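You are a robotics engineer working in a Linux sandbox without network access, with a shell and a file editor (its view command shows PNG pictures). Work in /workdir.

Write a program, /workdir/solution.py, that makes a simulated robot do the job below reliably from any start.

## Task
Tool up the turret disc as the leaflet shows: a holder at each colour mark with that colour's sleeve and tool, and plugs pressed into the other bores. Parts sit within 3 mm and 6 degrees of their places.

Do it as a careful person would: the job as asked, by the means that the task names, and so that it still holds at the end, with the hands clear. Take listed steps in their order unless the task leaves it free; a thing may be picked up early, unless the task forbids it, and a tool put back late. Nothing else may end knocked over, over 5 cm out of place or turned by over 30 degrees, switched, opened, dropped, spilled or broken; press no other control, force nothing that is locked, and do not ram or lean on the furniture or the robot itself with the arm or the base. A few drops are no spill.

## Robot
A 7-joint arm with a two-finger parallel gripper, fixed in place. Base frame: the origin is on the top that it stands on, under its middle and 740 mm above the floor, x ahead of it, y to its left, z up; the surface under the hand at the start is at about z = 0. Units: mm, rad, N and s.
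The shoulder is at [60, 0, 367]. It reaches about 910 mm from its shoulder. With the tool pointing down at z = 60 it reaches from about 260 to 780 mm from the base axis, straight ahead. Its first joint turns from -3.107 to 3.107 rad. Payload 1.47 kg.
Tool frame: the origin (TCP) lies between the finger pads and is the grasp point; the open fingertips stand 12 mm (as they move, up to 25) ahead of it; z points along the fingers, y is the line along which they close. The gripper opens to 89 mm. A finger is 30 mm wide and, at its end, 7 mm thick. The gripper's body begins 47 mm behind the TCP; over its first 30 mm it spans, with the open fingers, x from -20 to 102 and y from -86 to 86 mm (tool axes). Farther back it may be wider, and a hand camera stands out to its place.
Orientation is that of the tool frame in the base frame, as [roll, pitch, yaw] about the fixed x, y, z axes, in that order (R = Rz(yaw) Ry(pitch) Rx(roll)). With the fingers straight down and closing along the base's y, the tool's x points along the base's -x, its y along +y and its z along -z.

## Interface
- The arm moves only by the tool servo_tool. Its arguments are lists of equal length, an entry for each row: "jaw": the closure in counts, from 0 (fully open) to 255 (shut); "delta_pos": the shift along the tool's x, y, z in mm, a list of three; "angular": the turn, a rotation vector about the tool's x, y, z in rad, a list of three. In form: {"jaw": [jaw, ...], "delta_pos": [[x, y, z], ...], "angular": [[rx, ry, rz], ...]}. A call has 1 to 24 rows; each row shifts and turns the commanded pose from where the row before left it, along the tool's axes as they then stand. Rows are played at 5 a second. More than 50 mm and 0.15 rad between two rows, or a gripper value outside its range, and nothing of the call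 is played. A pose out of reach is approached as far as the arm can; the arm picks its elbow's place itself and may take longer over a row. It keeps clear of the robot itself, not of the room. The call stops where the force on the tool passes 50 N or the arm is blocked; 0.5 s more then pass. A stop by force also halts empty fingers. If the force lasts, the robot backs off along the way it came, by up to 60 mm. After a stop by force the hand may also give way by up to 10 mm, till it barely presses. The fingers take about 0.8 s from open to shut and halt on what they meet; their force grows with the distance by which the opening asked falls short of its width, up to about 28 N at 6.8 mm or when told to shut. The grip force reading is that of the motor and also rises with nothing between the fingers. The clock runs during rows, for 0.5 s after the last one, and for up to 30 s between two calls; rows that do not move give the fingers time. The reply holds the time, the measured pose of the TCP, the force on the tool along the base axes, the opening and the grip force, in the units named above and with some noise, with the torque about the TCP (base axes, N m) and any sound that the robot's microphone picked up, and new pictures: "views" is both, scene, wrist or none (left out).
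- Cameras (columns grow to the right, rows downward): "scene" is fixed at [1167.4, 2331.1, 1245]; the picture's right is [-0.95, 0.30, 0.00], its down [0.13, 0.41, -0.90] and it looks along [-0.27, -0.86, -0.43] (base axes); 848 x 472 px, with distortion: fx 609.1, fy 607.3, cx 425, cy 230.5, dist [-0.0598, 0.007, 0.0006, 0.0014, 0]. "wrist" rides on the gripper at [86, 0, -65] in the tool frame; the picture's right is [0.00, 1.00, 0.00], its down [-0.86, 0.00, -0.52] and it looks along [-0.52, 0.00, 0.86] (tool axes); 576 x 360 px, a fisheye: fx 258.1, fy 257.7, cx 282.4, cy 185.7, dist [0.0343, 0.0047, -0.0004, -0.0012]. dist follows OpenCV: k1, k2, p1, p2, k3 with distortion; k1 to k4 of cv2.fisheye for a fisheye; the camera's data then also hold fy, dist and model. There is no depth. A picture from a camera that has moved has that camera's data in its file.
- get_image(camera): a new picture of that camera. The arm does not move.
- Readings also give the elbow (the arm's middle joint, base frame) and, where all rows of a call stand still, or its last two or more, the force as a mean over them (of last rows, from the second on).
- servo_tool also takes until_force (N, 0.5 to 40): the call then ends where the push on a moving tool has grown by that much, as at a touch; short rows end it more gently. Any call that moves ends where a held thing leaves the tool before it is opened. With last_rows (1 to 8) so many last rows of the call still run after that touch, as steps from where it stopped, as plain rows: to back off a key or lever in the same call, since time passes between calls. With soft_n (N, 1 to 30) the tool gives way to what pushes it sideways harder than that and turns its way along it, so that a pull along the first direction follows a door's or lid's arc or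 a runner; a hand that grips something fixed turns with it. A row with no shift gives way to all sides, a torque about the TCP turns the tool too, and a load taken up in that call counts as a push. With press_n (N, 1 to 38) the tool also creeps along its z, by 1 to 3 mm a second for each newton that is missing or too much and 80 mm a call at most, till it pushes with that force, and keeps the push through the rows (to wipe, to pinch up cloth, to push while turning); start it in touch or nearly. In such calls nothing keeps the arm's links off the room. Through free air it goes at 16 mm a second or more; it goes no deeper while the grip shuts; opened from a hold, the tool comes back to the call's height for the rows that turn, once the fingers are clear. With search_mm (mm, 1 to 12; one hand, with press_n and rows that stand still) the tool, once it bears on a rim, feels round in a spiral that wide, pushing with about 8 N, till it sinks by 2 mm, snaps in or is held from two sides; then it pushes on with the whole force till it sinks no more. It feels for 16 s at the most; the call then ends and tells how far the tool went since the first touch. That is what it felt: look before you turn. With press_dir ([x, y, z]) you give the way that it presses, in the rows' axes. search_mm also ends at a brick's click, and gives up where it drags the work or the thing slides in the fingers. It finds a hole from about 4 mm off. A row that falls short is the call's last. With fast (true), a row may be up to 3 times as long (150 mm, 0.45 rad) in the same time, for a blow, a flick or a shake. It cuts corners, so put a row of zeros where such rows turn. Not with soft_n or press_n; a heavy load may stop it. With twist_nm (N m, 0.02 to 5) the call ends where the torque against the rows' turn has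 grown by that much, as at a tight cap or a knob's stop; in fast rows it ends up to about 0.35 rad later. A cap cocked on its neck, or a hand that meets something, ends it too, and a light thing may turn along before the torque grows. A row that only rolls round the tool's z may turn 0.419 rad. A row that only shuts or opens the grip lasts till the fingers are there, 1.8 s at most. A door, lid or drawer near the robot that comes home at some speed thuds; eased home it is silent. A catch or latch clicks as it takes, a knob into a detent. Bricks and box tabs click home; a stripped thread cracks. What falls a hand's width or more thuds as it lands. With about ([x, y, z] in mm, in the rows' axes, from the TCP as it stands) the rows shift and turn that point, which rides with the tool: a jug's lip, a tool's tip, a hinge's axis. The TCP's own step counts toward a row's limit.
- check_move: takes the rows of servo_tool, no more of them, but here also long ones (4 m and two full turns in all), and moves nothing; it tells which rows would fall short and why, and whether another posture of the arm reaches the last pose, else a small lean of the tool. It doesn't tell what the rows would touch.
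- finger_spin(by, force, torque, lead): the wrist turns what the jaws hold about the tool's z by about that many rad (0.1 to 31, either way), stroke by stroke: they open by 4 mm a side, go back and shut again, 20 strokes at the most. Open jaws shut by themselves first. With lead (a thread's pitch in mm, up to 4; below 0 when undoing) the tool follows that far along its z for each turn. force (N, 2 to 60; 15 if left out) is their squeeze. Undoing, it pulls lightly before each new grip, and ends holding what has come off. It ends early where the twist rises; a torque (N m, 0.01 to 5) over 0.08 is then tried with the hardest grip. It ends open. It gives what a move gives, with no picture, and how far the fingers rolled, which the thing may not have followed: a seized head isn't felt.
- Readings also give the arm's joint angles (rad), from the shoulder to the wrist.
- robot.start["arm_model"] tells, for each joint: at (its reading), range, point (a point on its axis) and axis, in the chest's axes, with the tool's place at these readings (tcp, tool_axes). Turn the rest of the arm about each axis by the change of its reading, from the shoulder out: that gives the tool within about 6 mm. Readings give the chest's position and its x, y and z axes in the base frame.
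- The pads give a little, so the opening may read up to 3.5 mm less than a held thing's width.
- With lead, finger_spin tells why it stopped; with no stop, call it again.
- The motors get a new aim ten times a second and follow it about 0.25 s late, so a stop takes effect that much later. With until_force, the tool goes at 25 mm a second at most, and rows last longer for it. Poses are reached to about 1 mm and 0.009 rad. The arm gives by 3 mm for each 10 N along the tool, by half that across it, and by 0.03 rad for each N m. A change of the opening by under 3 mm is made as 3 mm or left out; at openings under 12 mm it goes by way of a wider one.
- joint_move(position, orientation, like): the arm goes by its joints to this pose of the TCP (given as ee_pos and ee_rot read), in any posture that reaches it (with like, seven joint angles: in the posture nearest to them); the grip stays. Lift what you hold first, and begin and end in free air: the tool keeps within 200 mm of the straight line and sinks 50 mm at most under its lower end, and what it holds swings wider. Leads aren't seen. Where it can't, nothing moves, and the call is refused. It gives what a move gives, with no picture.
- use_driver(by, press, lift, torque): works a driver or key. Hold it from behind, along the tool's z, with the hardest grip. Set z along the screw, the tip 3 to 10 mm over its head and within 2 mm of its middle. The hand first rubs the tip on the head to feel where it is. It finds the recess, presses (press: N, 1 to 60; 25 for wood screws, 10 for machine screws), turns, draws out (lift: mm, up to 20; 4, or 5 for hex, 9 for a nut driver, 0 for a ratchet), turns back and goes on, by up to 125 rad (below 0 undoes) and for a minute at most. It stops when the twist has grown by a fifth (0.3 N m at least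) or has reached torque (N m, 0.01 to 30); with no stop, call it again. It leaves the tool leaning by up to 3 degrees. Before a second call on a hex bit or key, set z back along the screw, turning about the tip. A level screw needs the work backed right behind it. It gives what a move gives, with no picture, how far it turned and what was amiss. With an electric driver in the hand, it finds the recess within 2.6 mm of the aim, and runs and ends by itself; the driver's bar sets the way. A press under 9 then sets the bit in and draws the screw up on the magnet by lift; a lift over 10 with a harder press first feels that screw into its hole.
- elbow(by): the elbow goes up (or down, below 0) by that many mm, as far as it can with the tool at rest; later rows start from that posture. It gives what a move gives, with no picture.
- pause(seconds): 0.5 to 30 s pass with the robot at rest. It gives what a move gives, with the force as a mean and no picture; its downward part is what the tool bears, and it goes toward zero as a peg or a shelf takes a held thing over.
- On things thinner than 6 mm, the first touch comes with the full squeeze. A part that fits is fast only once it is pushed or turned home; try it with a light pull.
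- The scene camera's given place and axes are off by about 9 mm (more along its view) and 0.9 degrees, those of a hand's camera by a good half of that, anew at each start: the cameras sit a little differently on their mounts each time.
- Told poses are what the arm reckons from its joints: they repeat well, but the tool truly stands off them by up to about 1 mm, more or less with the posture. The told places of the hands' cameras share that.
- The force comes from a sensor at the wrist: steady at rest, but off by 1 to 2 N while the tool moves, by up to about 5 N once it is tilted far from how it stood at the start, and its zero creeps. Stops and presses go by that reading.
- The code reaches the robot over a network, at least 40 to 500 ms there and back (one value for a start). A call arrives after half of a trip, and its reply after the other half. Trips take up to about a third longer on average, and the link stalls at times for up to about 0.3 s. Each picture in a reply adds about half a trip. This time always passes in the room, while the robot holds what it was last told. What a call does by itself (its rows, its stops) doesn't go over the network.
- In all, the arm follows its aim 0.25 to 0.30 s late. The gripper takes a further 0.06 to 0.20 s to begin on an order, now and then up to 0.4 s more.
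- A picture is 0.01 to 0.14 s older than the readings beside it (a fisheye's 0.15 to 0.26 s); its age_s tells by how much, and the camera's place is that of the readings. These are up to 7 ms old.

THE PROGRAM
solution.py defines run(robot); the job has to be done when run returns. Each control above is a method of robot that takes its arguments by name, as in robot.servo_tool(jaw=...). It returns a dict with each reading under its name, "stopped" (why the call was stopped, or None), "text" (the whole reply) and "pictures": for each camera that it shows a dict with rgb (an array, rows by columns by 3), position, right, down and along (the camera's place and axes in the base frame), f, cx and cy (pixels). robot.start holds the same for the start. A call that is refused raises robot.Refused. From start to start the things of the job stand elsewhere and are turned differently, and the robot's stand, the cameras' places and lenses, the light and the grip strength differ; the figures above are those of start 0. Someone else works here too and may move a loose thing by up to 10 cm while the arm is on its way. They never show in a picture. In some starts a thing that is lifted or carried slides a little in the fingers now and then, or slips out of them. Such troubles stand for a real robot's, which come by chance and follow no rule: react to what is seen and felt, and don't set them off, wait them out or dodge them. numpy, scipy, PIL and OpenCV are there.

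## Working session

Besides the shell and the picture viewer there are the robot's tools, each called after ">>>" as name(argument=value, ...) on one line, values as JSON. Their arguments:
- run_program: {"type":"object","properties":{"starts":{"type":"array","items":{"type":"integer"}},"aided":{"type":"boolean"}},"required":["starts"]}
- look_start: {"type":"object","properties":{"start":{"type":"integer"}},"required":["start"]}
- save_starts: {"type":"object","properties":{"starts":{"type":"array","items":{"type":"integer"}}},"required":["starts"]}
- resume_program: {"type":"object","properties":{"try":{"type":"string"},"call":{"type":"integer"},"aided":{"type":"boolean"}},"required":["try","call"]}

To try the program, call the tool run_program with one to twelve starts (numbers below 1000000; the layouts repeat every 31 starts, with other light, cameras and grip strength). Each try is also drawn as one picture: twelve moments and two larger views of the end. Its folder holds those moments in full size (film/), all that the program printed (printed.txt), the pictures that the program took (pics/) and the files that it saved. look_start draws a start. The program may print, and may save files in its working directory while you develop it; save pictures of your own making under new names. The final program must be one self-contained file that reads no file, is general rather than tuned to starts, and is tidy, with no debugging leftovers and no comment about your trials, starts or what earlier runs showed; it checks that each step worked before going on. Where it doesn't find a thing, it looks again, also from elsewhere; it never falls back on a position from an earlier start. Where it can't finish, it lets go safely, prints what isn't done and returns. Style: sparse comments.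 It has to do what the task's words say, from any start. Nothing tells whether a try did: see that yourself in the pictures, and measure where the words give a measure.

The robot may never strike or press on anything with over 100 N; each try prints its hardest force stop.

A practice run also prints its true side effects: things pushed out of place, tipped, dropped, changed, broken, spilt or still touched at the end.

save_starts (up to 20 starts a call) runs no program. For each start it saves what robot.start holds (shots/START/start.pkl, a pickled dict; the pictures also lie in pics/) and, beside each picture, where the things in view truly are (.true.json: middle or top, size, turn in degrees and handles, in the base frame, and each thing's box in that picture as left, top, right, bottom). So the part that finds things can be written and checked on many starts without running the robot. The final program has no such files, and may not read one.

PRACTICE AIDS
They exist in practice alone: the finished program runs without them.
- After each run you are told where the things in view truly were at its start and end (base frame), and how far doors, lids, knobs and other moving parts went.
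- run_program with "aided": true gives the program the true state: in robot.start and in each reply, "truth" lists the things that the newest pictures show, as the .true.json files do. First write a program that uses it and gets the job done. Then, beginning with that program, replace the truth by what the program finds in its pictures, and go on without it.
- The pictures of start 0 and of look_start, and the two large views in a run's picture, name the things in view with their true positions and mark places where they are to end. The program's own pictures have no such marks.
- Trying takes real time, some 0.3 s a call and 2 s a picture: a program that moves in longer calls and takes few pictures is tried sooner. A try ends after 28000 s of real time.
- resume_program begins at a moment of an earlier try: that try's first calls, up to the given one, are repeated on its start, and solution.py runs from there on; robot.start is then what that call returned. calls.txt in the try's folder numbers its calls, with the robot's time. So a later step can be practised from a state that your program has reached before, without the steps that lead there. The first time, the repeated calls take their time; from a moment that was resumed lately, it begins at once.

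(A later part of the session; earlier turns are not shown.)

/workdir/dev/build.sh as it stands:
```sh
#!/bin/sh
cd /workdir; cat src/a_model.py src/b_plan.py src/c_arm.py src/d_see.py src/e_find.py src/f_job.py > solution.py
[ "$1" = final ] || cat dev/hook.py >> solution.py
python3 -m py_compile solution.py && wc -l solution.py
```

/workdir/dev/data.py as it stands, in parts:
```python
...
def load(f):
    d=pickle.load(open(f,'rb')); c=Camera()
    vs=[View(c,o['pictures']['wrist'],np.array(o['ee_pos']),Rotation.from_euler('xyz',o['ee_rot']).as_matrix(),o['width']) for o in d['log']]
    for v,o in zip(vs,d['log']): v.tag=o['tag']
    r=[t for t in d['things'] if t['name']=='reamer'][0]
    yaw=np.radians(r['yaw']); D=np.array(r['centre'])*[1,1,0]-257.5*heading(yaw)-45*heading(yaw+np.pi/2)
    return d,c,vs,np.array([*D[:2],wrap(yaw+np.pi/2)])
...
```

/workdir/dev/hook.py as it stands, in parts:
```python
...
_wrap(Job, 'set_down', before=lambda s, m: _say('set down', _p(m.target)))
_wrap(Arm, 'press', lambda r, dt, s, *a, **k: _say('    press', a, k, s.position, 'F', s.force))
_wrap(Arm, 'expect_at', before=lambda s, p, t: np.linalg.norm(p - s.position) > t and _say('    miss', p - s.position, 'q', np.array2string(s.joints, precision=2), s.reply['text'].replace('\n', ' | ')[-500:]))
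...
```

>>> run_program(starts=[312,333,310,314,320,332,334,317,331,338,319,323], aided=false)

```text
start 312: the program ran to its end; ended at 937 s after 496 calls; force stops 0; side effects: none; picture: runs/024_start312/film.png
truly, at the start (base frame, mm): tool holder middle [800.0, -181.0, 42.0], turned 180.0 degrees; red sleeve middle [382.0, -162.0, 27.0], turned -96.0 degrees; spot drill middle [297.0, -213.0, 51.0], turned 180.0 degrees; tool holder middle [720.0, -181.0, 42.0], turned 180.0 degrees; green sleeve middle [215.0, -143.0, 25.0], turned 180.0 degrees; reamer middle [242.0, -213.0, 66.0], turned 180.0 degrees; tool holder middle [775.0, -396.0, 36.0], turned -70.0 degrees; blue sleeve middle [160.0, -143.0, 25.0], turned 180.0 degrees; twist drill middle [187.0, -213.0, 69.0], turned 180.0 degrees; tool holder middle [670.0, -273.0, 36.0], turned -179.0 degrees; core drill middle [132.0, -213.0, 61.0], turned 180.0 degrees; blanking plug middle [858.0, -89.0, 12.0], turned 1.0 degrees; blanking plug middle [689.0, -119.0, 12.0], turned -80.0 degrees; blanking plug middle [638.0, 0.0, 12.0], turned 163.0 degrees; blanking plug middle [579.0, -8.0, 12.0], turned -158.0 degrees; leaflet middle [413.0, -434.0, 133.0], turned 176.0 degrees
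truly, at the end (base frame, mm): tool holder middle [500.0, -94.0, 66.0], turned -175.0 degrees; red sleeve middle [501.0, -242.0, 93.0], turned -128.0 degrees; spot drill middle [501.0, -242.0, 117.0], turned -170.0 degrees; tool holder middle [426.0, -168.0, 66.0], turned 110.0 degrees; green sleeve middle [426.0, -168.0, 93.0], turned -71.0 degrees; reamer middle [426.0, -168.0, 132.0], turned -155.0 degrees; tool holder middle [574.0, -168.0, 66.0], turned 12.0 degrees; blue sleeve middle [500.0, -94.0, 93.0], turned 58.0 degrees; twist drill middle [500.0, -94.0, 135.0], turned -170.0 degrees; tool holder middle [500.0, -242.0, 66.0], turned -159.0 degrees; core drill middle [574.0, -168.0, 127.0], turned -175.0 degrees; blanking plug middle [448.0, -220.0, 66.0], turned 16.0 degrees; blanking plug middle [552.0, -220.0, 66.0], turned -14.0 degrees; blanking plug middle [552.0, -116.0, 66.0], turned 148.0 degrees; blanking plug middle [448.0, -116.0, 66.0], turned -172.0 degrees; leaflet middle [413.0, -434.0, 133.0], turned 176.0 degrees
Trying again: the tool holder is not where it was.
The disc is tooled up.

start 333: the program ran to its end; ended at 1087 s after 521 calls; force stops 0; side effects: none; picture: runs/024_start333/film.png
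truly, at the start (base frame, mm): tool holder middle [297.0, -623.0, 42.0], turned 135.0 degrees; red sleeve middle [6.0, -304.0, 16.0], turned 39.0 degrees; spot drill middle [-82.0, -290.0, 51.0], turned 135.0 degrees; tool holder middle [240.0, -566.0, 42.0], turned 135.0 degrees; green sleeve middle [-90.0, -182.0, 25.0], turned 135.0 degrees; reamer middle [-121.0, -251.0, 66.0], turned 135.0 degrees; tool holder middle [244.0, -676.0, 42.0], turned 135.0 degrees; blue sleeve middle [-129.0, -144.0, 25.0], turned 135.0 degrees; twist drill middle [-159.0, -213.0, 69.0], turned 135.0 degrees; tool holder middle [165.0, -525.0, 36.0], turned 157.0 degrees; core drill middle [-198.0, -174.0, 61.0], turned 135.0 degrees; blanking plug middle [456.0, -468.0, 12.0], turned 38.0 degrees; blanking plug middle [377.0, -558.0, 12.0], turned 114.0 degrees; blanking plug middle [236.0, -487.0, 12.0], turned -93.0 degrees; blanking plug middle [245.0, -274.0, 12.0], turned -102.0 degrees
truly, at the end (base frame, mm): tool holder middle [146.0, -349.0, 66.0], turned 176.0 degrees; red sleeve middle [42.0, -454.0, 93.0], turned 154.0 degrees; spot drill middle [42.0, -454.0, 117.0], turned 161.0 degrees; tool holder middle [41.0, -454.0, 66.0], turned 154.0 degrees; green sleeve middle [41.0, -349.0, 93.0], turned 143.0 degrees; reamer middle [41.0, -349.0, 132.0], turned 164.0 degrees; tool holder middle [146.0, -454.0, 66.0], turned 80.0 degrees; blue sleeve middle [146.0, -349.0, 93.0], turned -25.0 degrees; twist drill middle [146.0, -349.0, 135.0], turned -165.0 degrees; tool holder middle [41.0, -349.0, 66.0], turned 96.0 degrees; core drill middle [146.0, -454.0, 127.0], turned -115.0 degrees; blanking plug middle [167.0, -402.0, 66.0], turned 13.0 degrees; blanking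 plug middle [93.0, -476.0, 66.0], turned 108.0 degrees; blanking plug middle [19.0, -402.0, 66.0], turned -98.0 degrees; blanking plug middle [93.0, -328.0, 66.0], turned -132.0 degrees
The disc is tooled up.

start 310: the program ran to its end; ended at 1290 s after 574 calls; force stops 0; side effects: none; picture: runs/024_start310/film.png
truly, at the start (base frame, mm): tool holder middle [658.0, 262.0, 42.0], turned -135.0 degrees; red sleeve middle [360.0, -71.0, 12.0], turned 2.0 degrees; spot drill middle [326.0, -117.0, 51.0], turned -135.0 degrees; tool holder middle [539.0, 215.0, 36.0], turned -2.0 degrees; green sleeve middle [218.0, -126.0, 25.0], turned -135.0 degrees; reamer middle [287.0, -156.0, 66.0], turned -135.0 degrees; tool holder middle [711.0, 209.0, 42.0], turned -135.0 degrees; blue sleeve middle [179.0, -165.0, 25.0], turned -135.0 degrees; twist drill middle [248.0, -195.0, 69.0], turned -135.0 degrees; tool holder middle [620.0, 93.0, 36.0], turned 85.0 degrees; core drill middle [209.0, -234.0, 61.0], turned -135.0 degrees; blanking plug middle [449.0, 414.0, 12.0], turned 5.0 degrees; blanking plug middle [454.0, 339.0, 12.0], turned 51.0 degrees; blanking plug middle [563.0, 307.0, 12.0], turned -142.0 degrees; blanking plug middle [371.0, 193.0, 12.0], turned -52.0 degrees; leaflet middle [647.0, -153.0, 133.0], turned -132.0 degrees
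truly, at the end (base frame, mm): tool holder middle [384.0, 111.0, 66.0], turned -93.0 degrees; red sleeve middle [490.0, 6.0, 93.0], turned -112.0 degrees; spot drill middle [490.0, 6.0, 117.0], turned -109.0 degrees; tool holder middle [489.0, 6.0, 66.0], turned 8.0 degrees; green sleeve middle [385.0, 6.0, 93.0], turned -123.0 degrees; reamer middle [385.0, 6.0, 132.0], turned -100.0 degrees; tool holder middle [490.0, 110.0, 66.0], turned 165.0 degrees; blue sleeve middle [384.0, 111.0, 93.0], turned -33.0 degrees; twist drill middle [384.0, 111.0, 135.0], turned -70.0 degrees; tool holder middle [385.0, 6.0, 66.0], turned 44.0 degrees; core drill middle [490.0, 111.0, 127.0], turned -20.0 degrees; blanking plug middle [437.0, -16.0, 66.0], turned -45.0 degrees; blanking plug middle [363.0, 58.0, 66.0], turned 20.0 degrees; blanking plug middle [511.0, 58.0, 66.0], turned -166.0 degrees; blanking plug middle [437.0, 132.0, 66.0], turned 12.0 degrees; leaflet middle [647.0, -153.0, 133.0], turned -132.0 degrees
The disc is tooled up.

start 314: the program ran to its end; ended at 1087 s after 564 calls; force stops 1, the hardest at 50 N; side effects: none; picture: runs/024_start314/film.png
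truly, at the start (base frame, mm): tool holder middle [618.0, 386.0, 36.0], turned 111.0 degrees; red sleeve middle [353.0, 21.0, 19.0], turned 3.0 degrees; spot drill middle [326.0, -46.0, 51.0], turned -135.0 degrees; tool holder middle [601.0, 276.0, 42.0], turned -135.0 degrees; green sleeve middle [218.0, -55.0, 25.0], turned -135.0 degrees; reamer middle [287.0, -85.0, 66.0], turned -135.0 degrees; tool holder middle [711.0, 279.0, 42.0], turned -135.0 degrees; blue sleeve middle [179.0, -94.0, 25.0], turned -135.0 degrees; twist drill middle [248.0, -124.0, 69.0], turned -135.0 degrees; tool holder middle [654.0, 223.0, 42.0], turned -135.0 degrees; core drill middle [209.0, -163.0, 61.0], turned -135.0 degrees; blanking plug middle [580.0, 509.0, 12.0], turned 129.0 degrees; blanking plug middle [482.0, 331.0, 12.0], turned -39.0 degrees; blanking plug middle [401.0, 315.0, 12.0], turned -151.0 degrees; blanking plug middle [537.0, 300.0, 12.0], turned 75.0 degrees; leaflet middle [594.0, -120.0, 133.0], turned -135.0 degrees
truly, at the end (base frame, mm): tool holder middle [385.0, 76.0, 66.0], turned 36.0 degrees; red sleeve middle [489.0, 76.0, 93.0], turned -11.0 degrees; spot drill middle [489.0, 76.0, 117.0], turned -115.0 degrees; tool holder middle [489.0, 76.0, 66.0], turned -95.0 degrees; green sleeve middle [385.0, 76.0, 93.0], turned 137.0 degrees; reamer middle [385.0, 76.0, 132.0], turned -135.0 degrees; tool holder middle [489.0, 181.0, 66.0], turned 156.0 degrees; blue sleeve middle [384.0, 181.0, 93.0], turned -111.0 degrees; twist drill middle [384.0, 181.0, 135.0], turned -90.0 degrees; tool holder middle [384.0, 181.0, 66.0], turned -114.0 degrees; core drill middle [489.0, 182.0, 127.0], turned -20.0 degrees; blanking plug middle [511.0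, 129.0, 66.0], turned -63.0 degrees; blanking plug middle [437.0, 55.0, 66.0], turned -34.0 degrees; blanking plug middle [363.0, 129.0, 66.0], turned -171.0 degrees; blanking plug middle [437.0, 203.0, 66.0], turned 23.0 degrees; leaflet middle [594.0, -120.0, 133.0], turned -135.0 degrees
Trying again: the blanking plug is not where it was.
Trying again: the blanking plug is not in the fingers.
Trying again: the arm fell short.
Trying again: the arm fell short.
The disc is tooled up.

start 320: the program ran to its end; ended at 953 s after 424 calls; force stops 0; side effects: none; picture: runs/024_start320/film.png
truly, at the start (base frame, mm): tool holder middle [650.0, -230.0, 42.0], turned 180.0 degrees; red sleeve middle [283.0, -93.0, 19.0], turned -61.0 degrees; spot drill middle [148.0, -263.0, 51.0], turned -180.0 degrees; tool holder middle [570.0, -230.0, 42.0], turned 180.0 degrees; green sleeve middle [65.0, -193.0, 25.0], turned -180.0 degrees; reamer middle [93.0, -263.0, 66.0], turned 180.0 degrees; tool holder middle [650.0, -305.0, 42.0], turned 180.0 degrees; blue sleeve middle [10.0, -193.0, 25.0], turned -180.0 degrees; twist drill middle [37.0, -263.0, 69.0], turned -180.0 degrees; tool holder middle [570.0, -305.0, 42.0], turned 180.0 degrees; core drill middle [-17.0, -263.0, 61.0], turned 180.0 degrees; blanking plug middle [774.0, -131.0, 12.0], turned 120.0 degrees; blanking plug middle [578.0, -78.0, 12.0], turned 126.0 degrees; blanking plug middle [632.0, -165.0, 12.0], turned -164.0 degrees; blanking plug middle [460.0, -119.0, 12.0], turned 103.0 degrees; leaflet middle [286.0, -488.0, 133.0], turned 176.0 degrees
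truly, at the end (base frame, mm): tool holder middle [276.0, -218.0, 66.0], turned 138.0 degrees; red sleeve middle [350.0, -292.0, 93.0], turned -50.0 degrees; spot drill middle [350.0, -292.0, 117.0], turned -155.0 degrees; tool holder middle [350.0, -144.0, 66.0], turned -161.0 degrees; green sleeve middle [276.0, -218.0, 93.0], turned -173.0 degrees; reamer middle [276.0, -218.0, 132.0], turned -141.0 degrees; tool holder middle [424.0, -218.0, 66.0], turned 129.0 degrees; blue sleeve middle [350.0, -144.0, 93.0], turned -155.0 degrees; twist drill middle [349.0, -144.0, 135.0], turned -110.0 degrees; tool holder middle [350.0, -292.0, 66.0], turned -143.0 degrees; core drill middle [424.0, -218.0, 127.0], turned -66.0 degrees; blanking plug middle [298.0, -166.0, 66.0], turned 95.0 degrees; blanking plug middle [402.0, -166.0, 66.0], turned 111.0 degrees; blanking plug middle [402.0, -270.0, 66.0], turned -115.0 degrees; blanking plug middle [298.0, -270.0, 66.0], turned 18.0 degrees; leaflet middle [286.0, -488.0, 133.0], turned 176.0 degrees
The disc is tooled up.

start 332: the program ran to its end; ended at 898 s after 422 calls; force stops 0; side effects: none; picture: runs/024_start332/film.png
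truly, at the start (base frame, mm): tool holder middle [658.0, 332.0, 42.0], turned -135.0 degrees; red sleeve middle [257.0, -16.0, 25.0], turned -135.0 degrees; spot drill middle [326.0, -46.0, 51.0], turned -135.0 degrees; tool holder middle [601.0, 276.0, 42.0], turned -135.0 degrees; green sleeve middle [218.0, -55.0, 25.0], turned -135.0 degrees; reamer middle [287.0, -85.0, 66.0], turned -135.0 degrees; tool holder middle [711.0, 279.0, 42.0], turned -135.0 degrees; blue sleeve middle [311.0, -227.0, 19.0], turned 140.0 degrees; twist drill middle [248.0, -124.0, 69.0], turned -135.0 degrees; tool holder middle [734.0, 207.0, 36.0], turned -155.0 degrees; core drill middle [209.0, -163.0, 61.0], turned -135.0 degrees; blanking plug middle [630.0, 430.0, 12.0], turned -173.0 degrees; blanking plug middle [539.0, 457.0, 12.0], turned -121.0 degrees; blanking plug middle [494.0, 366.0, 12.0], turned 16.0 degrees; blanking plug middle [419.0, 291.0, 12.0], turned 6.0 degrees
truly, at the end (base frame, mm): tool holder middle [385.0, 181.0, 66.0], turned -90.0 degrees; red sleeve middle [489.0, 77.0, 93.0], turned -175.0 degrees; spot drill middle [489.0, 77.0, 117.0], turned -115.0 degrees; tool holder middle [385.0, 77.0, 66.0], turned 160.0 degrees; green sleeve middle [385.0, 77.0, 93.0], turned 150.0 degrees; reamer middle [385.0, 77.0, 132.0], turned -135.0 degrees; tool holder middle [489.0, 181.0, 66.0], turned 158.0 degrees; blue sleeve middle [384.0, 181.0, 93.0], turned 137.0 degrees; twist drill middle [384.0, 181.0, 135.0], turned -90.0 degrees; tool holder middle [489.0, 77.0, 66.0], turned -85.0 degrees; core drill middle [489.0, 181.0, 127.0], turned -20.0 degrees; blanking plug middle [511.0, 129.0, 66.0], turned 128.0 degrees; blanking plug middle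 [363.0, 129.0, 66.0], turned -141.0 degrees; blanking plug middle [437.0, 55.0, 66.0], turned -15.0 degrees; blanking plug middle [437.0, 203.0, 66.0], turned -19.0 degrees; leaflet middle [557.0, -117.0, 133.0], turned -138.0 degrees
The disc is tooled up.

start 334: the program ran to its end; ended at 932 s after 475 calls; force stops 0; side effects: none; picture: runs/024_start334/film.png
truly, at the start (base frame, mm): tool holder middle [700.0, -231.0, 42.0], turned 180.0 degrees; red sleeve middle [170.0, -193.0, 25.0], turned 180.0 degrees; spot drill middle [197.0, -263.0, 51.0], turned 180.0 degrees; tool holder middle [620.0, -231.0, 42.0], turned 180.0 degrees; green sleeve middle [115.0, -193.0, 25.0], turned 180.0 degrees; reamer middle [142.0, -263.0, 66.0], turned 180.0 degrees; tool holder middle [700.0, -306.0, 42.0], turned 180.0 degrees; blue sleeve middle [60.0, -193.0, 25.0], turned 180.0 degrees; twist drill middle [87.0, -263.0, 69.0], turned 180.0 degrees; tool holder middle [620.0, -306.0, 42.0], turned 180.0 degrees; core drill middle [32.0, -263.0, 61.0], turned 180.0 degrees; blanking plug middle [723.0, -10.0, 12.0], turned 37.0 degrees; blanking plug middle [581.0, -135.0, 12.0], turned 99.0 degrees; blanking plug middle [664.0, -99.0, 12.0], turned -38.0 degrees; blanking plug middle [524.0, -128.0, 12.0], turned 18.0 degrees
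truly, at the end (base frame, mm): tool holder middle [400.0, -144.0, 66.0], turned -133.0 degrees; red sleeve middle [400.0, -292.0, 93.0], turned -150.0 degrees; spot drill middle [400.0, -292.0, 117.0], turned -160.0 degrees; tool holder middle [400.0, -292.0, 66.0], turned -141.0 degrees; green sleeve middle [326.0, -218.0, 93.0], turned -90.0 degrees; reamer middle [327.0, -218.0, 132.0], turned -150.0 degrees; tool holder middle [474.0, -218.0, 66.0], turned 120.0 degrees; blue sleeve middle [400.0, -144.0, 93.0], turned -74.0 degrees; twist drill middle [400.0, -144.0, 135.0], turned -120.0 degrees; tool holder middle [326.0, -218.0, 66.0], turned 125.0 degrees; core drill middle [474.0, -218.0, 127.0], turned -65.0 degrees; blanking plug middle [452.0, -270.0, 66.0], turned 27.0 degrees; blanking plug middle [348.0, -166.0, 66.0], turned 84.0 degrees; blanking plug middle [452.0, -166.0, 66.0], turned -54.0 degrees; blanking plug middle [348.0, -270.0, 66.0], turned -48.0 degrees; leaflet middle [334.0, -443.0, 133.0], turned -166.0 degrees
Trying again: the blanking plug is not where it was.
The disc is tooled up.

start 317: the program ran to its end; ended at 1548 s after 690 calls; force stops 0; side effects: none; picture: runs/024_start317/film.png
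truly, at the start (base frame, mm): tool holder middle [280.0, 550.0, 42.0], turned -90.0 degrees; red sleeve middle [265.0, 129.0, 27.0], turned -74.0 degrees; spot drill middle [313.0, 48.0, 51.0], turned -90.0 degrees; tool holder middle [280.0, 470.0, 42.0], turned -90.0 degrees; green sleeve middle [243.0, -35.0, 25.0], turned -90.0 degrees; reamer middle [313.0, -7.0, 66.0], turned -90.0 degrees; tool holder middle [511.0, 560.0, 36.0], turned 32.0 degrees; blue sleeve middle [243.0, -90.0, 25.0], turned -90.0 degrees; twist drill middle [313.0, -62.0, 69.0], turned -90.0 degrees; tool holder middle [355.0, 470.0, 42.0], turned -90.0 degrees; core drill middle [313.0, -117.0, 61.0], turned -90.0 degrees; blanking plug middle [168.0, 677.0, 12.0], turned -75.0 degrees; blanking plug middle [80.0, 538.0, 12.0], turned -100.0 degrees; blanking plug middle [213.0, 523.0, 12.0], turned 73.0 degrees; blanking plug middle [68.0, 392.0, 12.0], turned -24.0 degrees
truly, at the end (base frame, mm): tool holder middle [268.0, 324.0, 66.0], turned -156.0 degrees; red sleeve middle [341.0, 250.0, 93.0], turned -83.0 degrees; spot drill middle [341.0, 250.0, 117.0], turned -60.0 degrees; tool holder middle [268.0, 176.0, 66.0], turned -150.0 degrees; green sleeve middle [268.0, 176.0, 93.0], turned -89.0 degrees; reamer middle [268.0, 176.0, 132.0], turned -50.0 degrees; tool holder middle [194.0, 250.0, 66.0], turned 74.0 degrees; blue sleeve middle [194.0, 250.0, 93.0], turned 10.0 degrees; twist drill middle [194.0, 250.0, 135.0], turned -25.0 degrees; tool holder middle [342.0, 250.0, 66.0], turned -50.0 degrees; core drill middle [268.0, 324.0, 127.0], turned 19.0 degrees; blanking plug middle [320.0, 302.0, 66.0], turned -104.0 degrees; blanking plug middle [216.0, 198.0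, 66.0], turned -141.0 degrees; blanking plug middle [216.0, 302.0, 66.0], turned 139.0 degrees; blanking plug middle [320.0, 198.0, 66.0], turned -80.0 degrees; leaflet middle [479.0, 143.0, 133.0], turned -83.0 degrees
Trying again: the red sleeve is not in the fingers.
Trying again: the red sleeve is not in the fingers.
The disc is tooled up.

start 331: the program ran to its end; ended at 1233 s after 518 calls; force stops 0; side effects: none; picture: runs/024_start331/film.png
truly, at the start (base frame, mm): tool holder middle [280.0, 550.0, 42.0], turned -90.0 degrees; red sleeve middle [318.0, 115.0, 12.0], turned 141.0 degrees; spot drill middle [313.0, 48.0, 51.0], turned -90.0 degrees; tool holder middle [280.0, 470.0, 42.0], turned -90.0 degrees; green sleeve middle [243.0, -35.0, 25.0], turned -90.0 degrees; reamer middle [313.0, -7.0, 66.0], turned -90.0 degrees; tool holder middle [492.0, 567.0, 36.0], turned 31.0 degrees; blue sleeve middle [243.0, -90.0, 25.0], turned -90.0 degrees; twist drill middle [313.0, -63.0, 69.0], turned -90.0 degrees; tool holder middle [363.0, 419.0, 36.0], turned -44.0 degrees; core drill middle [313.0, -117.0, 61.0], turned -90.0 degrees; blanking plug middle [30.0, 498.0, 12.0], turned -173.0 degrees; blanking plug middle [155.0, 550.0, 12.0], turned 176.0 degrees; blanking plug middle [38.0, 420.0, 12.0], turned 141.0 degrees; blanking plug middle [118.0, 273.0, 12.0], turned 133.0 degrees; leaflet middle [573.0, 293.0, 133.0], turned -101.0 degrees
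truly, at the end (base frame, mm): tool holder middle [268.0, 176.0, 66.0], turned -159.0 degrees; red sleeve middle [342.0, 251.0, 93.0], turned 22.0 degrees; spot drill middle [342.0, 251.0, 117.0], turned -60.0 degrees; tool holder middle [268.0, 324.0, 66.0], turned -150.0 degrees; green sleeve middle [268.0, 176.0, 93.0], turned -91.0 degrees; reamer middle [268.0, 176.0, 132.0], turned -50.0 degrees; tool holder middle [194.0, 250.0, 66.0], turned 67.0 degrees; blue sleeve middle [194.0, 250.0, 93.0], turned 5.0 degrees; twist drill middle [194.0, 250.0, 135.0], turned -25.0 degrees; tool holder middle [342.0, 250.0, 66.0], turned -9.0 degrees; core drill middle [268.0, 324.0, 127.0], turned 24.0 degrees; blanking plug middle [216.0, 302.0, 66.0], turned 163.0 degrees; blanking plug middle [216.0, 198.0, 66.0], turned 146.0 degrees; blanking plug middle [320.0, 198.0, 66.0], turned 86.0 degrees; blanking plug middle [320.0, 302.0, 66.0], turned 138.0 degrees; leaflet middle [573.0, 293.0, 133.0], turned -101.0 degrees
The disc is tooled up.

start 338: the program ran to its end; ended at 787 s after 405 calls; force stops 0; side effects: none; picture: runs/024_start338/film.png
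truly, at the start (base frame, mm): tool holder middle [312.0, 618.0, 36.0], turned -167.0 degrees; red sleeve middle [346.0, 129.0, 19.0], turned -137.0 degrees; spot drill middle [313.0, 48.0, 51.0], turned -90.0 degrees; tool holder middle [280.0, 470.0, 42.0], turned -90.0 degrees; green sleeve middle [243.0, -35.0, 25.0], turned -90.0 degrees; reamer middle [313.0, -7.0, 66.0], turned -90.0 degrees; tool holder middle [417.0, 567.0, 36.0], turned -133.0 degrees; blue sleeve middle [243.0, -90.0, 25.0], turned -90.0 degrees; twist drill middle [313.0, -63.0, 69.0], turned -90.0 degrees; tool holder middle [355.0, 470.0, 42.0], turned -90.0 degrees; core drill middle [313.0, -117.0, 61.0], turned -90.0 degrees; blanking plug middle [229.0, 719.0, 12.0], turned 3.0 degrees; blanking plug middle [216.0, 554.0, 12.0], turned 121.0 degrees; blanking plug middle [143.0, 418.0, 12.0], turned 101.0 degrees; blanking plug middle [103.0, 353.0, 12.0], turned 154.0 degrees
truly, at the end (base frame, mm): tool holder middle [268.0, 324.0, 66.0], turned 134.0 degrees; red sleeve middle [342.0, 250.0, 93.0], turned -54.0 degrees; spot drill middle [342.0, 250.0, 117.0], turned -60.0 degrees; tool holder middle [268.0, 176.0, 66.0], turned -150.0 degrees; green sleeve middle [268.0, 176.0, 93.0], turned -57.0 degrees; reamer middle [268.0, 176.0, 132.0], turned -50.0 degrees; tool holder middle [194.0, 250.0, 66.0], turned -88.0 degrees; blue sleeve middle [194.0, 250.0, 93.0], turned 3.0 degrees; twist drill middle [194.0, 250.0, 135.0], turned -35.0 degrees; tool holder middle [342.0, 250.0, 66.0], turned -50.0 degrees; core drill middle [268.0, 324.0, 127.0], turned 20.0 degrees; blanking plug middle [216.0, 198.0, 66.0], turned -122.0 degrees; blanking plug middle [216.0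, 302.0, 66.0], turned -174.0 degrees; blanking plug middle [320.0, 198.0, 66.0], turned 57.0 degrees; blanking plug middle [320.0, 302.0, 66.0], turned 127.0 degrees; leaflet middle [550.0, 192.0, 133.0], turned -91.0 degrees
The disc is tooled up.

start 319: the program ran to its end; ended at 783 s after 420 calls; force stops 0; side effects: none; picture: runs/024_start319/film.png
truly, at the start (base frame, mm): tool holder middle [700.0, -231.0, 42.0], turned 180.0 degrees; red sleeve middle [235.0, -165.0, 19.0], turned -43.0 degrees; spot drill middle [197.0, -263.0, 51.0], turned 180.0 degrees; tool holder middle [620.0, -231.0, 42.0], turned 180.0 degrees; green sleeve middle [115.0, -193.0, 25.0], turned 180.0 degrees; reamer middle [142.0, -263.0, 66.0], turned 180.0 degrees; tool holder middle [676.0, -382.0, 36.0], turned 127.0 degrees; blue sleeve middle [60.0, -193.0, 25.0], turned 180.0 degrees; twist drill middle [87.0, -263.0, 69.0], turned 180.0 degrees; tool holder middle [620.0, -306.0, 42.0], turned 180.0 degrees; core drill middle [32.0, -263.0, 61.0], turned 180.0 degrees; blanking plug middle [769.0, -156.0, 12.0], turned 26.0 degrees; blanking plug middle [689.0, -42.0, 12.0], turned -17.0 degrees; blanking plug middle [677.0, -159.0, 12.0], turned -174.0 degrees; blanking plug middle [614.0, -39.0, 12.0], turned -127.0 degrees
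truly, at the end (base frame, mm): tool holder middle [474.0, -218.0, 66.0], turned 110.0 degrees; red sleeve middle [400.0, -292.0, 93.0], turned -93.0 degrees; spot drill middle [400.0, -292.0, 117.0], turned -160.0 degrees; tool holder middle [400.0, -292.0, 66.0], turned -140.0 degrees; green sleeve middle [326.0, -218.0, 93.0], turned -91.0 degrees; reamer middle [326.0, -218.0, 132.0], turned -145.0 degrees; tool holder middle [326.0, -218.0, 66.0], turned 77.0 degrees; blue sleeve middle [400.0, -144.0, 93.0], turned -77.0 degrees; twist drill middle [400.0, -144.0, 135.0], turned -120.0 degrees; tool holder middle [400.0, -144.0, 66.0], turned -150.0 degrees; core drill middle [474.0, -218.0, 127.0], turned -65.0 degrees; blanking plug middle [452.0, -270.0, 66.0], turned -23.0 degrees; blanking plug middle [452.0, -166.0, 66.0], turned -36.0 degrees; blanking plug middle [348.0, -166.0, 66.0], turned -114.0 degrees; blanking plug middle [348.0, -270.0, 66.0], turned -167.0 degrees
The disc is tooled up.

start 323: the program ran to its end; ended at 758 s after 411 calls; force stops 0; side effects: none; picture: runs/024_start323/film.png
truly, at the start (base frame, mm): tool holder middle [700.0, -281.0, 42.0], turned 180.0 degrees; red sleeve middle [170.0, -243.0, 25.0], turned 180.0 degrees; spot drill middle [197.0, -313.0, 51.0], turned 180.0 degrees; tool holder middle [620.0, -281.0, 42.0], turned 180.0 degrees; green sleeve middle [115.0, -243.0, 25.0], turned 180.0 degrees; reamer middle [142.0, -313.0, 66.0], turned 180.0 degrees; tool holder middle [700.0, -356.0, 42.0], turned 180.0 degrees; blue sleeve middle [36.0, -415.0, 19.0], turned 79.0 degrees; twist drill middle [87.0, -313.0, 69.0], turned 180.0 degrees; tool holder middle [571.0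, -398.0, 36.0], turned 171.0 degrees; core drill middle [32.0, -313.0, 61.0], turned 180.0 degrees; blanking plug middle [808.0, -253.0, 12.0], turned -10.0 degrees; blanking plug middle [603.0, -6.0, 12.0], turned -173.0 degrees; blanking plug middle [618.0, -118.0, 12.0], turned 152.0 degrees; blanking plug middle [484.0, -172.0, 12.0], turned -157.0 degrees; leaflet middle [302.0, -463.0, 133.0], turned -180.0 degrees
truly, at the end (base frame, mm): tool holder middle [400.0, -194.0, 66.0], turned -134.0 degrees; red sleeve middle [400.0, -342.0, 93.0], turned -158.0 degrees; spot drill middle [400.0, -341.0, 117.0], turned -160.0 degrees; tool holder middle [400.0, -342.0, 66.0], turned -160.0 degrees; green sleeve middle [326.0, -268.0, 93.0], turned -175.0 degrees; reamer middle [325.0, -268.0, 132.0], turned -150.0 degrees; tool holder middle [474.0, -268.0, 66.0], turned 125.0 degrees; blue sleeve middle [400.0, -194.0, 93.0], turned -143.0 degrees; twist drill middle [400.0, -194.0, 135.0], turned -126.0 degrees; tool holder middle [326.0, -268.0, 66.0], turned 110.0 degrees; core drill middle [474.0, -268.0, 127.0], turned -70.0 degrees; blanking plug middle [452.0, -320.0, 66.0], turned -29.0 degrees; blanking plug middle [452.0, -216.0, 66.0], turned 159.0 degrees; blanking plug middle [348.0, -216.0, 66.0], turned 127.0 degrees; blanking plug middle [348.0, -320.0, 66.0], turned 108.0 degrees; leaflet middle [302.0, -463.0, 133.0], turned -180.0 degrees
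The disc is tooled up.
```

```bash
cd /workdir; ls runs/024_start314 runs/024_start314/film; wc -l runs/024_start314/calls.txt; sed -n 1,3p runs/024_start314/calls.txt | cut -c1-300; grep -n -i "stop" runs/024_start314/calls.txt | grep -v -i "as much as was asked" | cut -c1-260 | head -20
```

```text
runs/024_start314:
calls.txt
film
film.png
pics
printed.txt
solution.py

runs/024_start314/film:
00_0s.png
01_35s.png
02_67s.png
03_137s.png
04_194s.png
05_243s.png
06_350s.png
07_449s.png
08_620s.png
09_857s.png
10_951s.png
11_1087s.png
562 runs/024_start314/calls.txt
1 1.4 s servo_tool
2 2.5 s servo_tool
3 4.9 s joint_move
```

View /workdir/runs/024_start314/film.png

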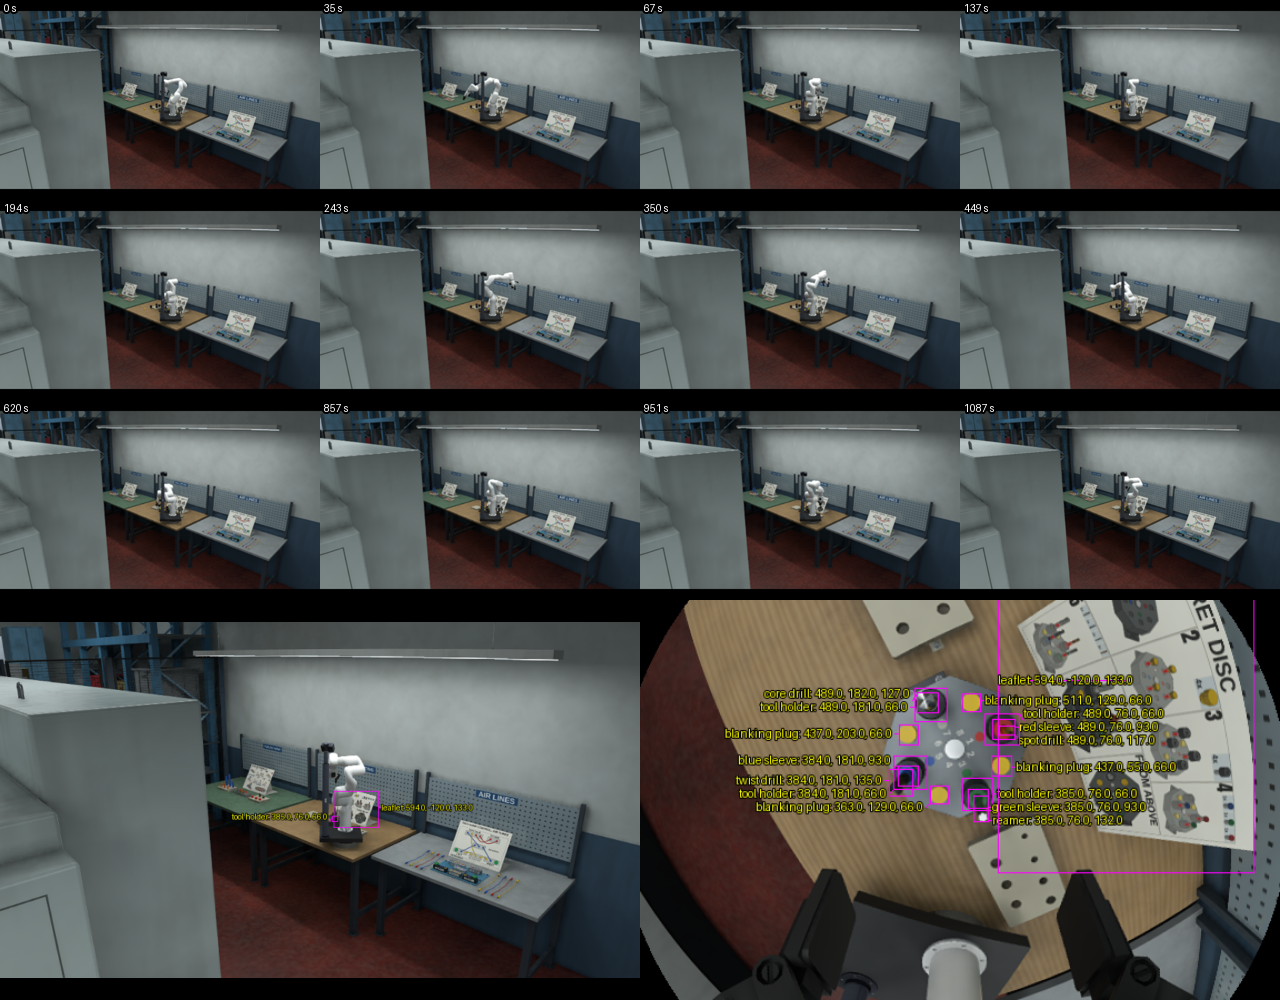

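```bash
cd /workdir
sed -i "s/'F', s\.force/'F', s.reply['contact_force']/" dev/hook.py; dev/build.sh
```

```text
2043 solution.py
```

>>> run_program(starts=[314], aided=true)

```text
start 314: the program ran to its end; ended at 945 s after 502 calls; force stops 0; side effects: none; picture: runs/025_start314/film.png
truly, at the start (base frame, mm): tool holder middle [618.0, 386.0, 36.0], turned 111.0 degrees; red sleeve middle [353.0, 21.0, 19.0], turned 3.0 degrees; spot drill middle [326.0, -46.0, 51.0], turned -135.0 degrees; tool holder middle [601.0, 276.0, 42.0], turned -135.0 degrees; green sleeve middle [218.0, -55.0, 25.0], turned -135.0 degrees; reamer middle [287.0, -85.0, 66.0], turned -135.0 degrees; tool holder middle [711.0, 279.0, 42.0], turned -135.0 degrees; blue sleeve middle [179.0, -94.0, 25.0], turned -135.0 degrees; twist drill middle [248.0, -124.0, 69.0], turned -135.0 degrees; tool holder middle [654.0, 223.0, 42.0], turned -135.0 degrees; core drill middle [209.0, -163.0, 61.0], turned -135.0 degrees; blanking plug middle [580.0, 509.0, 12.0], turned 129.0 degrees; blanking plug middle [482.0, 331.0, 12.0], turned -39.0 degrees; blanking plug middle [401.0, 315.0, 12.0], turned -151.0 degrees; blanking plug middle [537.0, 300.0, 12.0], turned 75.0 degrees; leaflet middle [594.0, -120.0, 133.0], turned -135.0 degrees
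truly, at the end (base frame, mm): tool holder middle [385.0, 181.0, 66.0], turned 120.0 degrees; red sleeve middle [489.0, 76.0, 93.0], turned -12.0 degrees; spot drill middle [489.0, 76.0, 117.0], turned -115.0 degrees; tool holder middle [489.0, 76.0, 66.0], turned -95.0 degrees; green sleeve middle [385.0, 76.0, 93.0], turned 129.0 degrees; reamer middle [385.0, 76.0, 132.0], turned -134.0 degrees; tool holder middle [489.0, 181.0, 66.0], turned 155.0 degrees; blue sleeve middle [385.0, 181.0, 93.0], turned 66.0 degrees; twist drill middle [384.0, 181.0, 135.0], turned -95.0 degrees; tool holder middle [385.0, 77.0, 66.0], turned -137.0 degrees; core drill middle [489.0, 181.0, 127.0], turned -20.0 degrees; blanking plug middle [511.0, 129.0, 66.0], turned 99.0 degrees; blanking plug middle [437.0, 55.0, 66.0], turned -35.0 degrees; blanking plug middle [437.0, 203.0, 66.0], turned -166.0 degrees; blanking plug middle [363.0, 129.0, 66.0], turned 146.0 degrees; leaflet middle [594.0, -120.0, 133.0], turned -135.0 degrees
Trying again: the red sleeve is not in the fingers.
The disc is tooled up.
```

```bash
cd /workdir; cp dev/sol_024.py solution.py; cat runs/024_start314/printed.txt; ls runs/024_start314/pics | head -8; ls runs/024_start314/pics | wc -l; f=$(ls runs/024_start314/pics/*.json | sed -n 5p); cat $f; echo; awk '{print $3,$4}' runs/024_start314/calls.txt | sort | uniq -c; grep -n "stop" runs/025_start314/log.txt | grep -v "as much" | cut -c1-200; grep -n "!!\|refused" runs/025_start314/log.txt | cut -c1-160
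```

```text
Trying again: the blanking plug is not where it was.
Trying again: the blanking plug is not in the fingers.
Trying again: the arm fell short.
Trying again: the arm fell short.
The disc is tooled up.
000_scene.json
000_scene.png
000_wrist.json
000_wrist.png
002_wrist.json
002_wrist.png
011_wrist.json
011_wrist.png
270
{"position": [454.4, -189.8, 504.5], "right": [-0.436, -0.9, 0.0002], "down": [-0.864, 0.4185, 0.28], "along": [-0.2521, 0.1219, -0.96], "f": 258.1, "cx": 282.4, "cy": 185.7, "fy": 257.7, "dist": [0.0343, 0.0047, -0.0004, -0.0012], "model": "fisheye", "age_s": 0.201}
    203 s joint_move
    359 s servo_tool
187: 325  615.1     stop: stopped in row 9: the held thing left the tool; the commanded pose is now the measured one [] [341.3  12.7 106.3] F [ 0.5  0.4 -0.3] w 0.0
152: 271  520.4     refused [ 0.4 -0.4 -0.3  2.7  1.3 -0.1 -0. ]
153: 272  522.1     refused [ 0.5 -0.3 -0.2  2.6  0.9  0.2 -0. ]
170: 303  575.5     refused [ 0.9  0.  -1.1  2.6 -1.4 -0.1  0.1]
171: 304  577.0     refused [ 0.7 -0.1 -0.7  2.6 -0.9  0.2  0. ]
188: 325  615.1   !! pick the red sleeve is not in the fingers
189: 325  615.1   !! fit the red sleeve is not in the fingers
```

```bash
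cd /workdir/runs/024_start314; python3 - <<'E'
import json,glob,os
calls=[l.split() for l in open('calls.txt')]
pics={int(os.path.basename(f)[:3]):json.load(open(f)) for f in glob.glob('pics/*wrist.json')}
out=[];prev=0
for c in calls:
    n,t=int(c[0]),float(c[1]); s='%s%.1f'%(c[3][0],t-prev); prev=t
    out.append(s)
    if n in pics or n+1 in pics and False:
        p=pics[n]['position']; 
        if n>255: print(n,int(t),' '.join(out),[round(x) for x in p])
        out=[]
print(sorted(pics)[:12])
E
```

```text
268 544 j2.0 s1.7 s3.5 s1.9 s1.8 s1.1 j2.4 s1.9 s1.1 s1.0 s2.7 s1.1 s1.8 [594, 151, 205]
272 552 s1.9 s2.9 j1.1 j2.2 [470, 375, 138]
275 558 s1.1 s3.3 s1.1 [473, 353, 90]
282 572 s1.2 s0.9 s0.9 s4.1 s2.5 s2.9 s1.1 [527, 254, 216]
284 575 j2.2 j1.6 [526, 254, 166]
291 585 s1.3 s1.0 s1.1 s2.7 s1.1 s1.8 s1.1 [526, 254, 150]
300 604 s2.9 j1.5 j1.4 j1.9 s1.1 s3.3 s1.1 s1.1 s4.3 [512, 246, 208]
303 610 s1.9 s2.9 s1.1 [688, 268, 193]
306 615 j2.1 j1.7 s1.3 [689, 268, 141]
312 624 s1.1 s1.0 s2.7 s1.1 s1.0 s1.6 [556, 131, 261]
315 630 s2.0 s2.9 j1.3 [557, 132, 208]
322 641 j1.5 j2.2 s1.1 s3.5 s1.1 s1.3 s0.9 [556, 132, 214]
326 652 s4.6 s1.6 s3.0 s1.1 [689, 436, 188]
329 658 j2.9 j1.7 j1.6 [691, 435, 135]
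337 672 s1.3 s1.0 s1.0 s2.7 s1.1 s1.8 s2.7 s2.9 [452, 21, 261]
339 675 j1.6 j1.5 [452, 20, 210]
344 684 j1.5 s1.0 s3.5 s1.1 s1.1 [455, 19, 214]
348 694 s4.3 s2.0 s2.9 s1.1 [736, 252, 193]
352 701 j2.6 j1.6 s1.9 s1.1 [737, 252, 141]
360 714 j1.7 j1.6 j1.6 j1.5 j1.7 j1.5 s1.9 s1.1 [447, 241, 261]
362 718 s0.9 s3.4 [446, 242, 210]
368 729 s1.3 s1.8 j3.0 j1.8 j1.7 j1.7 [446, 242, 217]
374 739 j1.7 j1.7 j1.7 j1.7 j1.8 j1.4 [789, 314, 193]
377 743 s1.2 s1.1 s1.1 [790, 315, 141]
384 755 s0.9 s1.3 s2.8 j1.8 j1.8 j1.6 j1.7 [557, 125, 261]
386 757 s1.3 s1.1 [556, 126, 211]
392 768 s1.0 s2.7 s1.1 s1.8 s1.9 s2.9 [556, 126, 216]
396 775 j1.5 j1.7 j1.8 j1.7 [387, -105, 302]
404 792 j1.6 s1.1 s3.2 s1.1 s1.0 s4.1 s1.5 s2.9 [84, -104, 176]
421 820 s1.1 j3.9 j1.1 s1.5 s1.1 s1.0 s2.7 s1.0 s1.8 s1.3 s3.1 j1.2 j1.5 s1.0 s3.1 s1.0 s1.0 [84, -102, 176]
431 840 s0.9 s0.8 s3.7 s2.1 s2.9 s1.1 j3.2 j1.7 j1.7 j1.7 [211, 30, 177]
434 844 j1.3 j1.1 s1.3 [212, 31, 126]
444 861 s1.1 s1.0 s2.7 s1.1 s2.0 s1.8 s2.9 j1.6 j1.7 j1.6 [469, 98, 281]
446 864 j1.6 j1.8 [469, 98, 229]
451 872 j1.3 s1.1 s3.0 s1.1 s1.2 [469, 98, 246]
455 881 s3.3 s1.5 s2.9 s1.0 [425, 69, 170]
458 889 j5.4 j1.7 j1.1 [425, 69, 118]
465 900 s1.3 s1.2 s1.0 s2.6 s1.1 s2.0 s1.9 [575, 91, 281]
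467 904 s3.0 j1.2 [575, 91, 230]
474 917 j2.4 j1.5 s1.1 s4.1 s1.1 s1.2 s1.0 [576, 92, 242]
482 936 s3.7 s2.1 s2.9 s1.0 j5.0 j1.6 j1.8 j1.2 [250, -89, 182]
485 939 s1.3 s1.1 s1.0 [260, -88, 130]
498 963 s2.7 s1.1 s1.8 s1.9 s2.9 j1.1 j1.6 j2.3 s1.8 s3.1 s1.0 s1.1 s0.9 [455, 221, 287]
500 968 s0.9 s4.5 [453, 220, 234]
505 981 s2.5 s2.9 s1.0 j4.5 j2.2 [454, 220, 251]
510 988 j2.3 j1.4 s1.4 s1.1 s1.0 [210, -277, 194]
513 994 s2.7 s1.1 s1.8 [210, -256, 146]
521 1008 s1.9 s2.9 j1.1 j1.6 s1.1 s3.0 s1.0 s1.1 [573, 218, 302]
523 1010 s0.9 s0.9 [575, 220, 251]
529 1024 s4.5 s2.1 s3.2 s1.1 j2.0 j1.4 [556, 211, 256]
535 1033 s1.3 s1.1 s0.9 s2.7 s1.2 s1.8 [358, -154, 202]
538 1039 s1.8 s2.9 j1.2 [337, -148, 154]
546 1057 j2.1 s1.9 s3.1 s1.0 s1.0 s4.5 s2.2 s2.8 [465, 227, 321]
548 1061 s1.1 j2.5 [464, 226, 268]
555 1074 j2.2 s1.9 s1.0 j2.8 s1.1 j1.9 j1.8 [483, 237, 266]
561 1085 s1.0 j2.8 j1.1 s1.1 j3.2 j2.2 [352, -69, 206]
[0, 2, 11, 18, 21, 23, 27, 29, 32, 35, 37, 40]
```

```bash
cd /workdir/runs/024_start314; ls pics | tail -3; tail -2 calls.txt; python3 - <<'E'
import json,glob,os
calls=[l.split() for l in open('calls.txt')]
pics={int(os.path.basename(f)[:3]):json.load(open(f)) for f in glob.glob('pics/*wrist.json')}
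print(' '.join('%d:%s'%(n,','.join(str(round(x)) for x in pics[n]['position'])) for n in sorted(pics) if n<275))
prev=0;out=[]
for c in calls[:270]:
    n,t=int(c[0]),float(c[1]); out.append(('|%d '%n if n%10==0 else '')+'%s%.1f'%(c[3][0],t-prev)); prev=t
print(' '.join(out))
E
```

```text
613_wrist.png
616_wrist.json
616_wrist.png
561 1085.5 s joint_move
562 1086.6 s servo_tool
0:359,129,403 2:358,129,464 11:205,-412,505 18:454,-190,504 21:473,144,504 23:250,392,504 27:-83,412,505 29:67,514,492 32:308,451,492 35:490,282,493 37:572,47,492 40:534,-199,492 42:386,-397,493 47:406,63,254 50:501,96,255 53:469,192,254 56:374,159,255 62:569,337,156 66:570,338,104 74:523,70,229 76:522,69,178 92:523,70,208 97:463,375,156 100:464,376,104 107:442,165,230 109:442,164,178 125:441,164,209 130:637,565,162 138:201,-414,505 145:453,-193,505 147:474,140,504 149:254,391,505 153:-80,413,505 155:71,513,493 157:311,448,492 159:493,278,492 162:572,42,492 164:533,-202,493 166:383,-400,492 169:406,64,255 172:502,96,254 175:470,192,254 177:374,160,255 183:598,238,156 186:599,238,104 197:203,-414,504 204:452,-193,505 206:474,140,504 208:253,391,505 211:-80,412,505 213:71,514,492 216:312,448,492 218:493,278,492 220:573,43,492 222:533,-202,492 224:383,-400,493 227:406,64,254 230:502,97,254 233:470,192,254 235:374,160,255 242:496,567,101 245:496,567,49 253:626,159,175 255:624,159,129 268:594,151,205 272:470,375,138
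s1.4 s1.1 j2.4 j1.6 j1.6 j1.6 j1.5 j1.3 s1.1 |10 j1.5 j1.5 j1.5 j1.4 j1.3 s1.1 j1.5 s1.1 j1.9 s1.0 |20 j1.6 j1.6 s1.1 j1.7 s1.2 j2.3 s1.9 j2.2 s1.9 j2.3 |30 s1.9 j2.3 s1.1 j1.5 s1.0 j14.5 j2.2 s1.0 j2.8 s1.1 |40 j1.9 j1.8 s1.1 j2.7 s1.1 j32.6 j2.6 j1.1 s1.9 s1.1 |50 s1.0 s2.7 s1.0 s1.9 s1.0 s2.9 j1.2 j2.4 s1.8 s3.4 |60 s1.1 s1.0 s0.8 s0.9 s2.2 s1.7 s1.9 s2.9 j2.8 s1.8 |70 s3.8 s1.9 s1.9 s1.1 j1.9 j1.0 s2.0 s1.0 s1.1 s2.7 |80 s1.1 s1.8 s1.3 s3.0 j1.2 j2.3 s1.1 s4.2 s1.0 s1.1 |90 s1.0 s0.8 s2.2 s1.7 s1.9 s2.9 j2.3 s1.9 s3.7 s1.9 |100 s1.8 s1.1 j2.4 j2.4 j1.6 s2.5 s1.1 j1.9 j1.7 j1.7 |110 j2.4 j1.6 s2.7 s1.1 j1.7 j1.5 j1.5 j1.5 j1.3 s1.0 |120 j1.6 s1.1 j2.0 s1.1 j1.6 j1.5 s1.1 j1.8 s1.1 j2.4 |130 s1.9 j2.3 s1.9 j2.3 s1.9 j1.5 s1.1 j1.6 s1.1 j2.5 |140 j2.2 s1.2 j2.9 s1.0 j1.9 j1.8 s1.1 j2.8 s1.1 j13.7 |150 j2.2 j2.3 s1.9 s1.0 s1.1 s2.7 s1.1 s1.8 s1.0 s2.9 |160 j1.3 j1.7 j2.5 j1.7 j2.5 s2.3 s1.1 j1.9 j1.8 j1.4 |170 j2.3 j1.4 s1.1 j1.4 s1.0 j1.9 s1.1 j1.6 j1.5 s1.1 |180 j1.8 s1.0 j1.6 s1.1 j2.2 s1.9 j1.8 s1.1 j1.5 s1.1 |190 j1.6 s1.0 j2.5 j2.2 s1.1 j2.7 s1.1 j1.9 j1.7 s1.1 |200 j2.8 s1.1 j25.1 j1.9 j2.6 j1.2 s2.7 s1.0 s1.0 s2.9 |210 s1.0 s1.8 s1.3 s2.8 j1.3 j2.3 j2.2 s1.1 s3.3 s1.1 |220 s0.9 s0.9 s0.9 s1.7 s2.0 s2.8 j2.9 s1.7 s3.4 s1.9 |230 s1.9 s1.1 j4.7 j0.9 s1.9 s1.1 s1.1 s2.7 s1.0 s1.9 |240 s1.1 s3.0 j1.0 j1.8 s1.2 s2.9 s1.1 s1.0 s0.9 s0.9 |250 s1.9 s3.0 s1.1 s1.1 s2.1 s2.9 j2.0 s1.7 s3.5 s1.9 |260 s1.8 s1.1 j2.4 s1.9 s1.1 s1.0 s2.7 s1.1 s1.8 s1.9 |270 s2.9
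```

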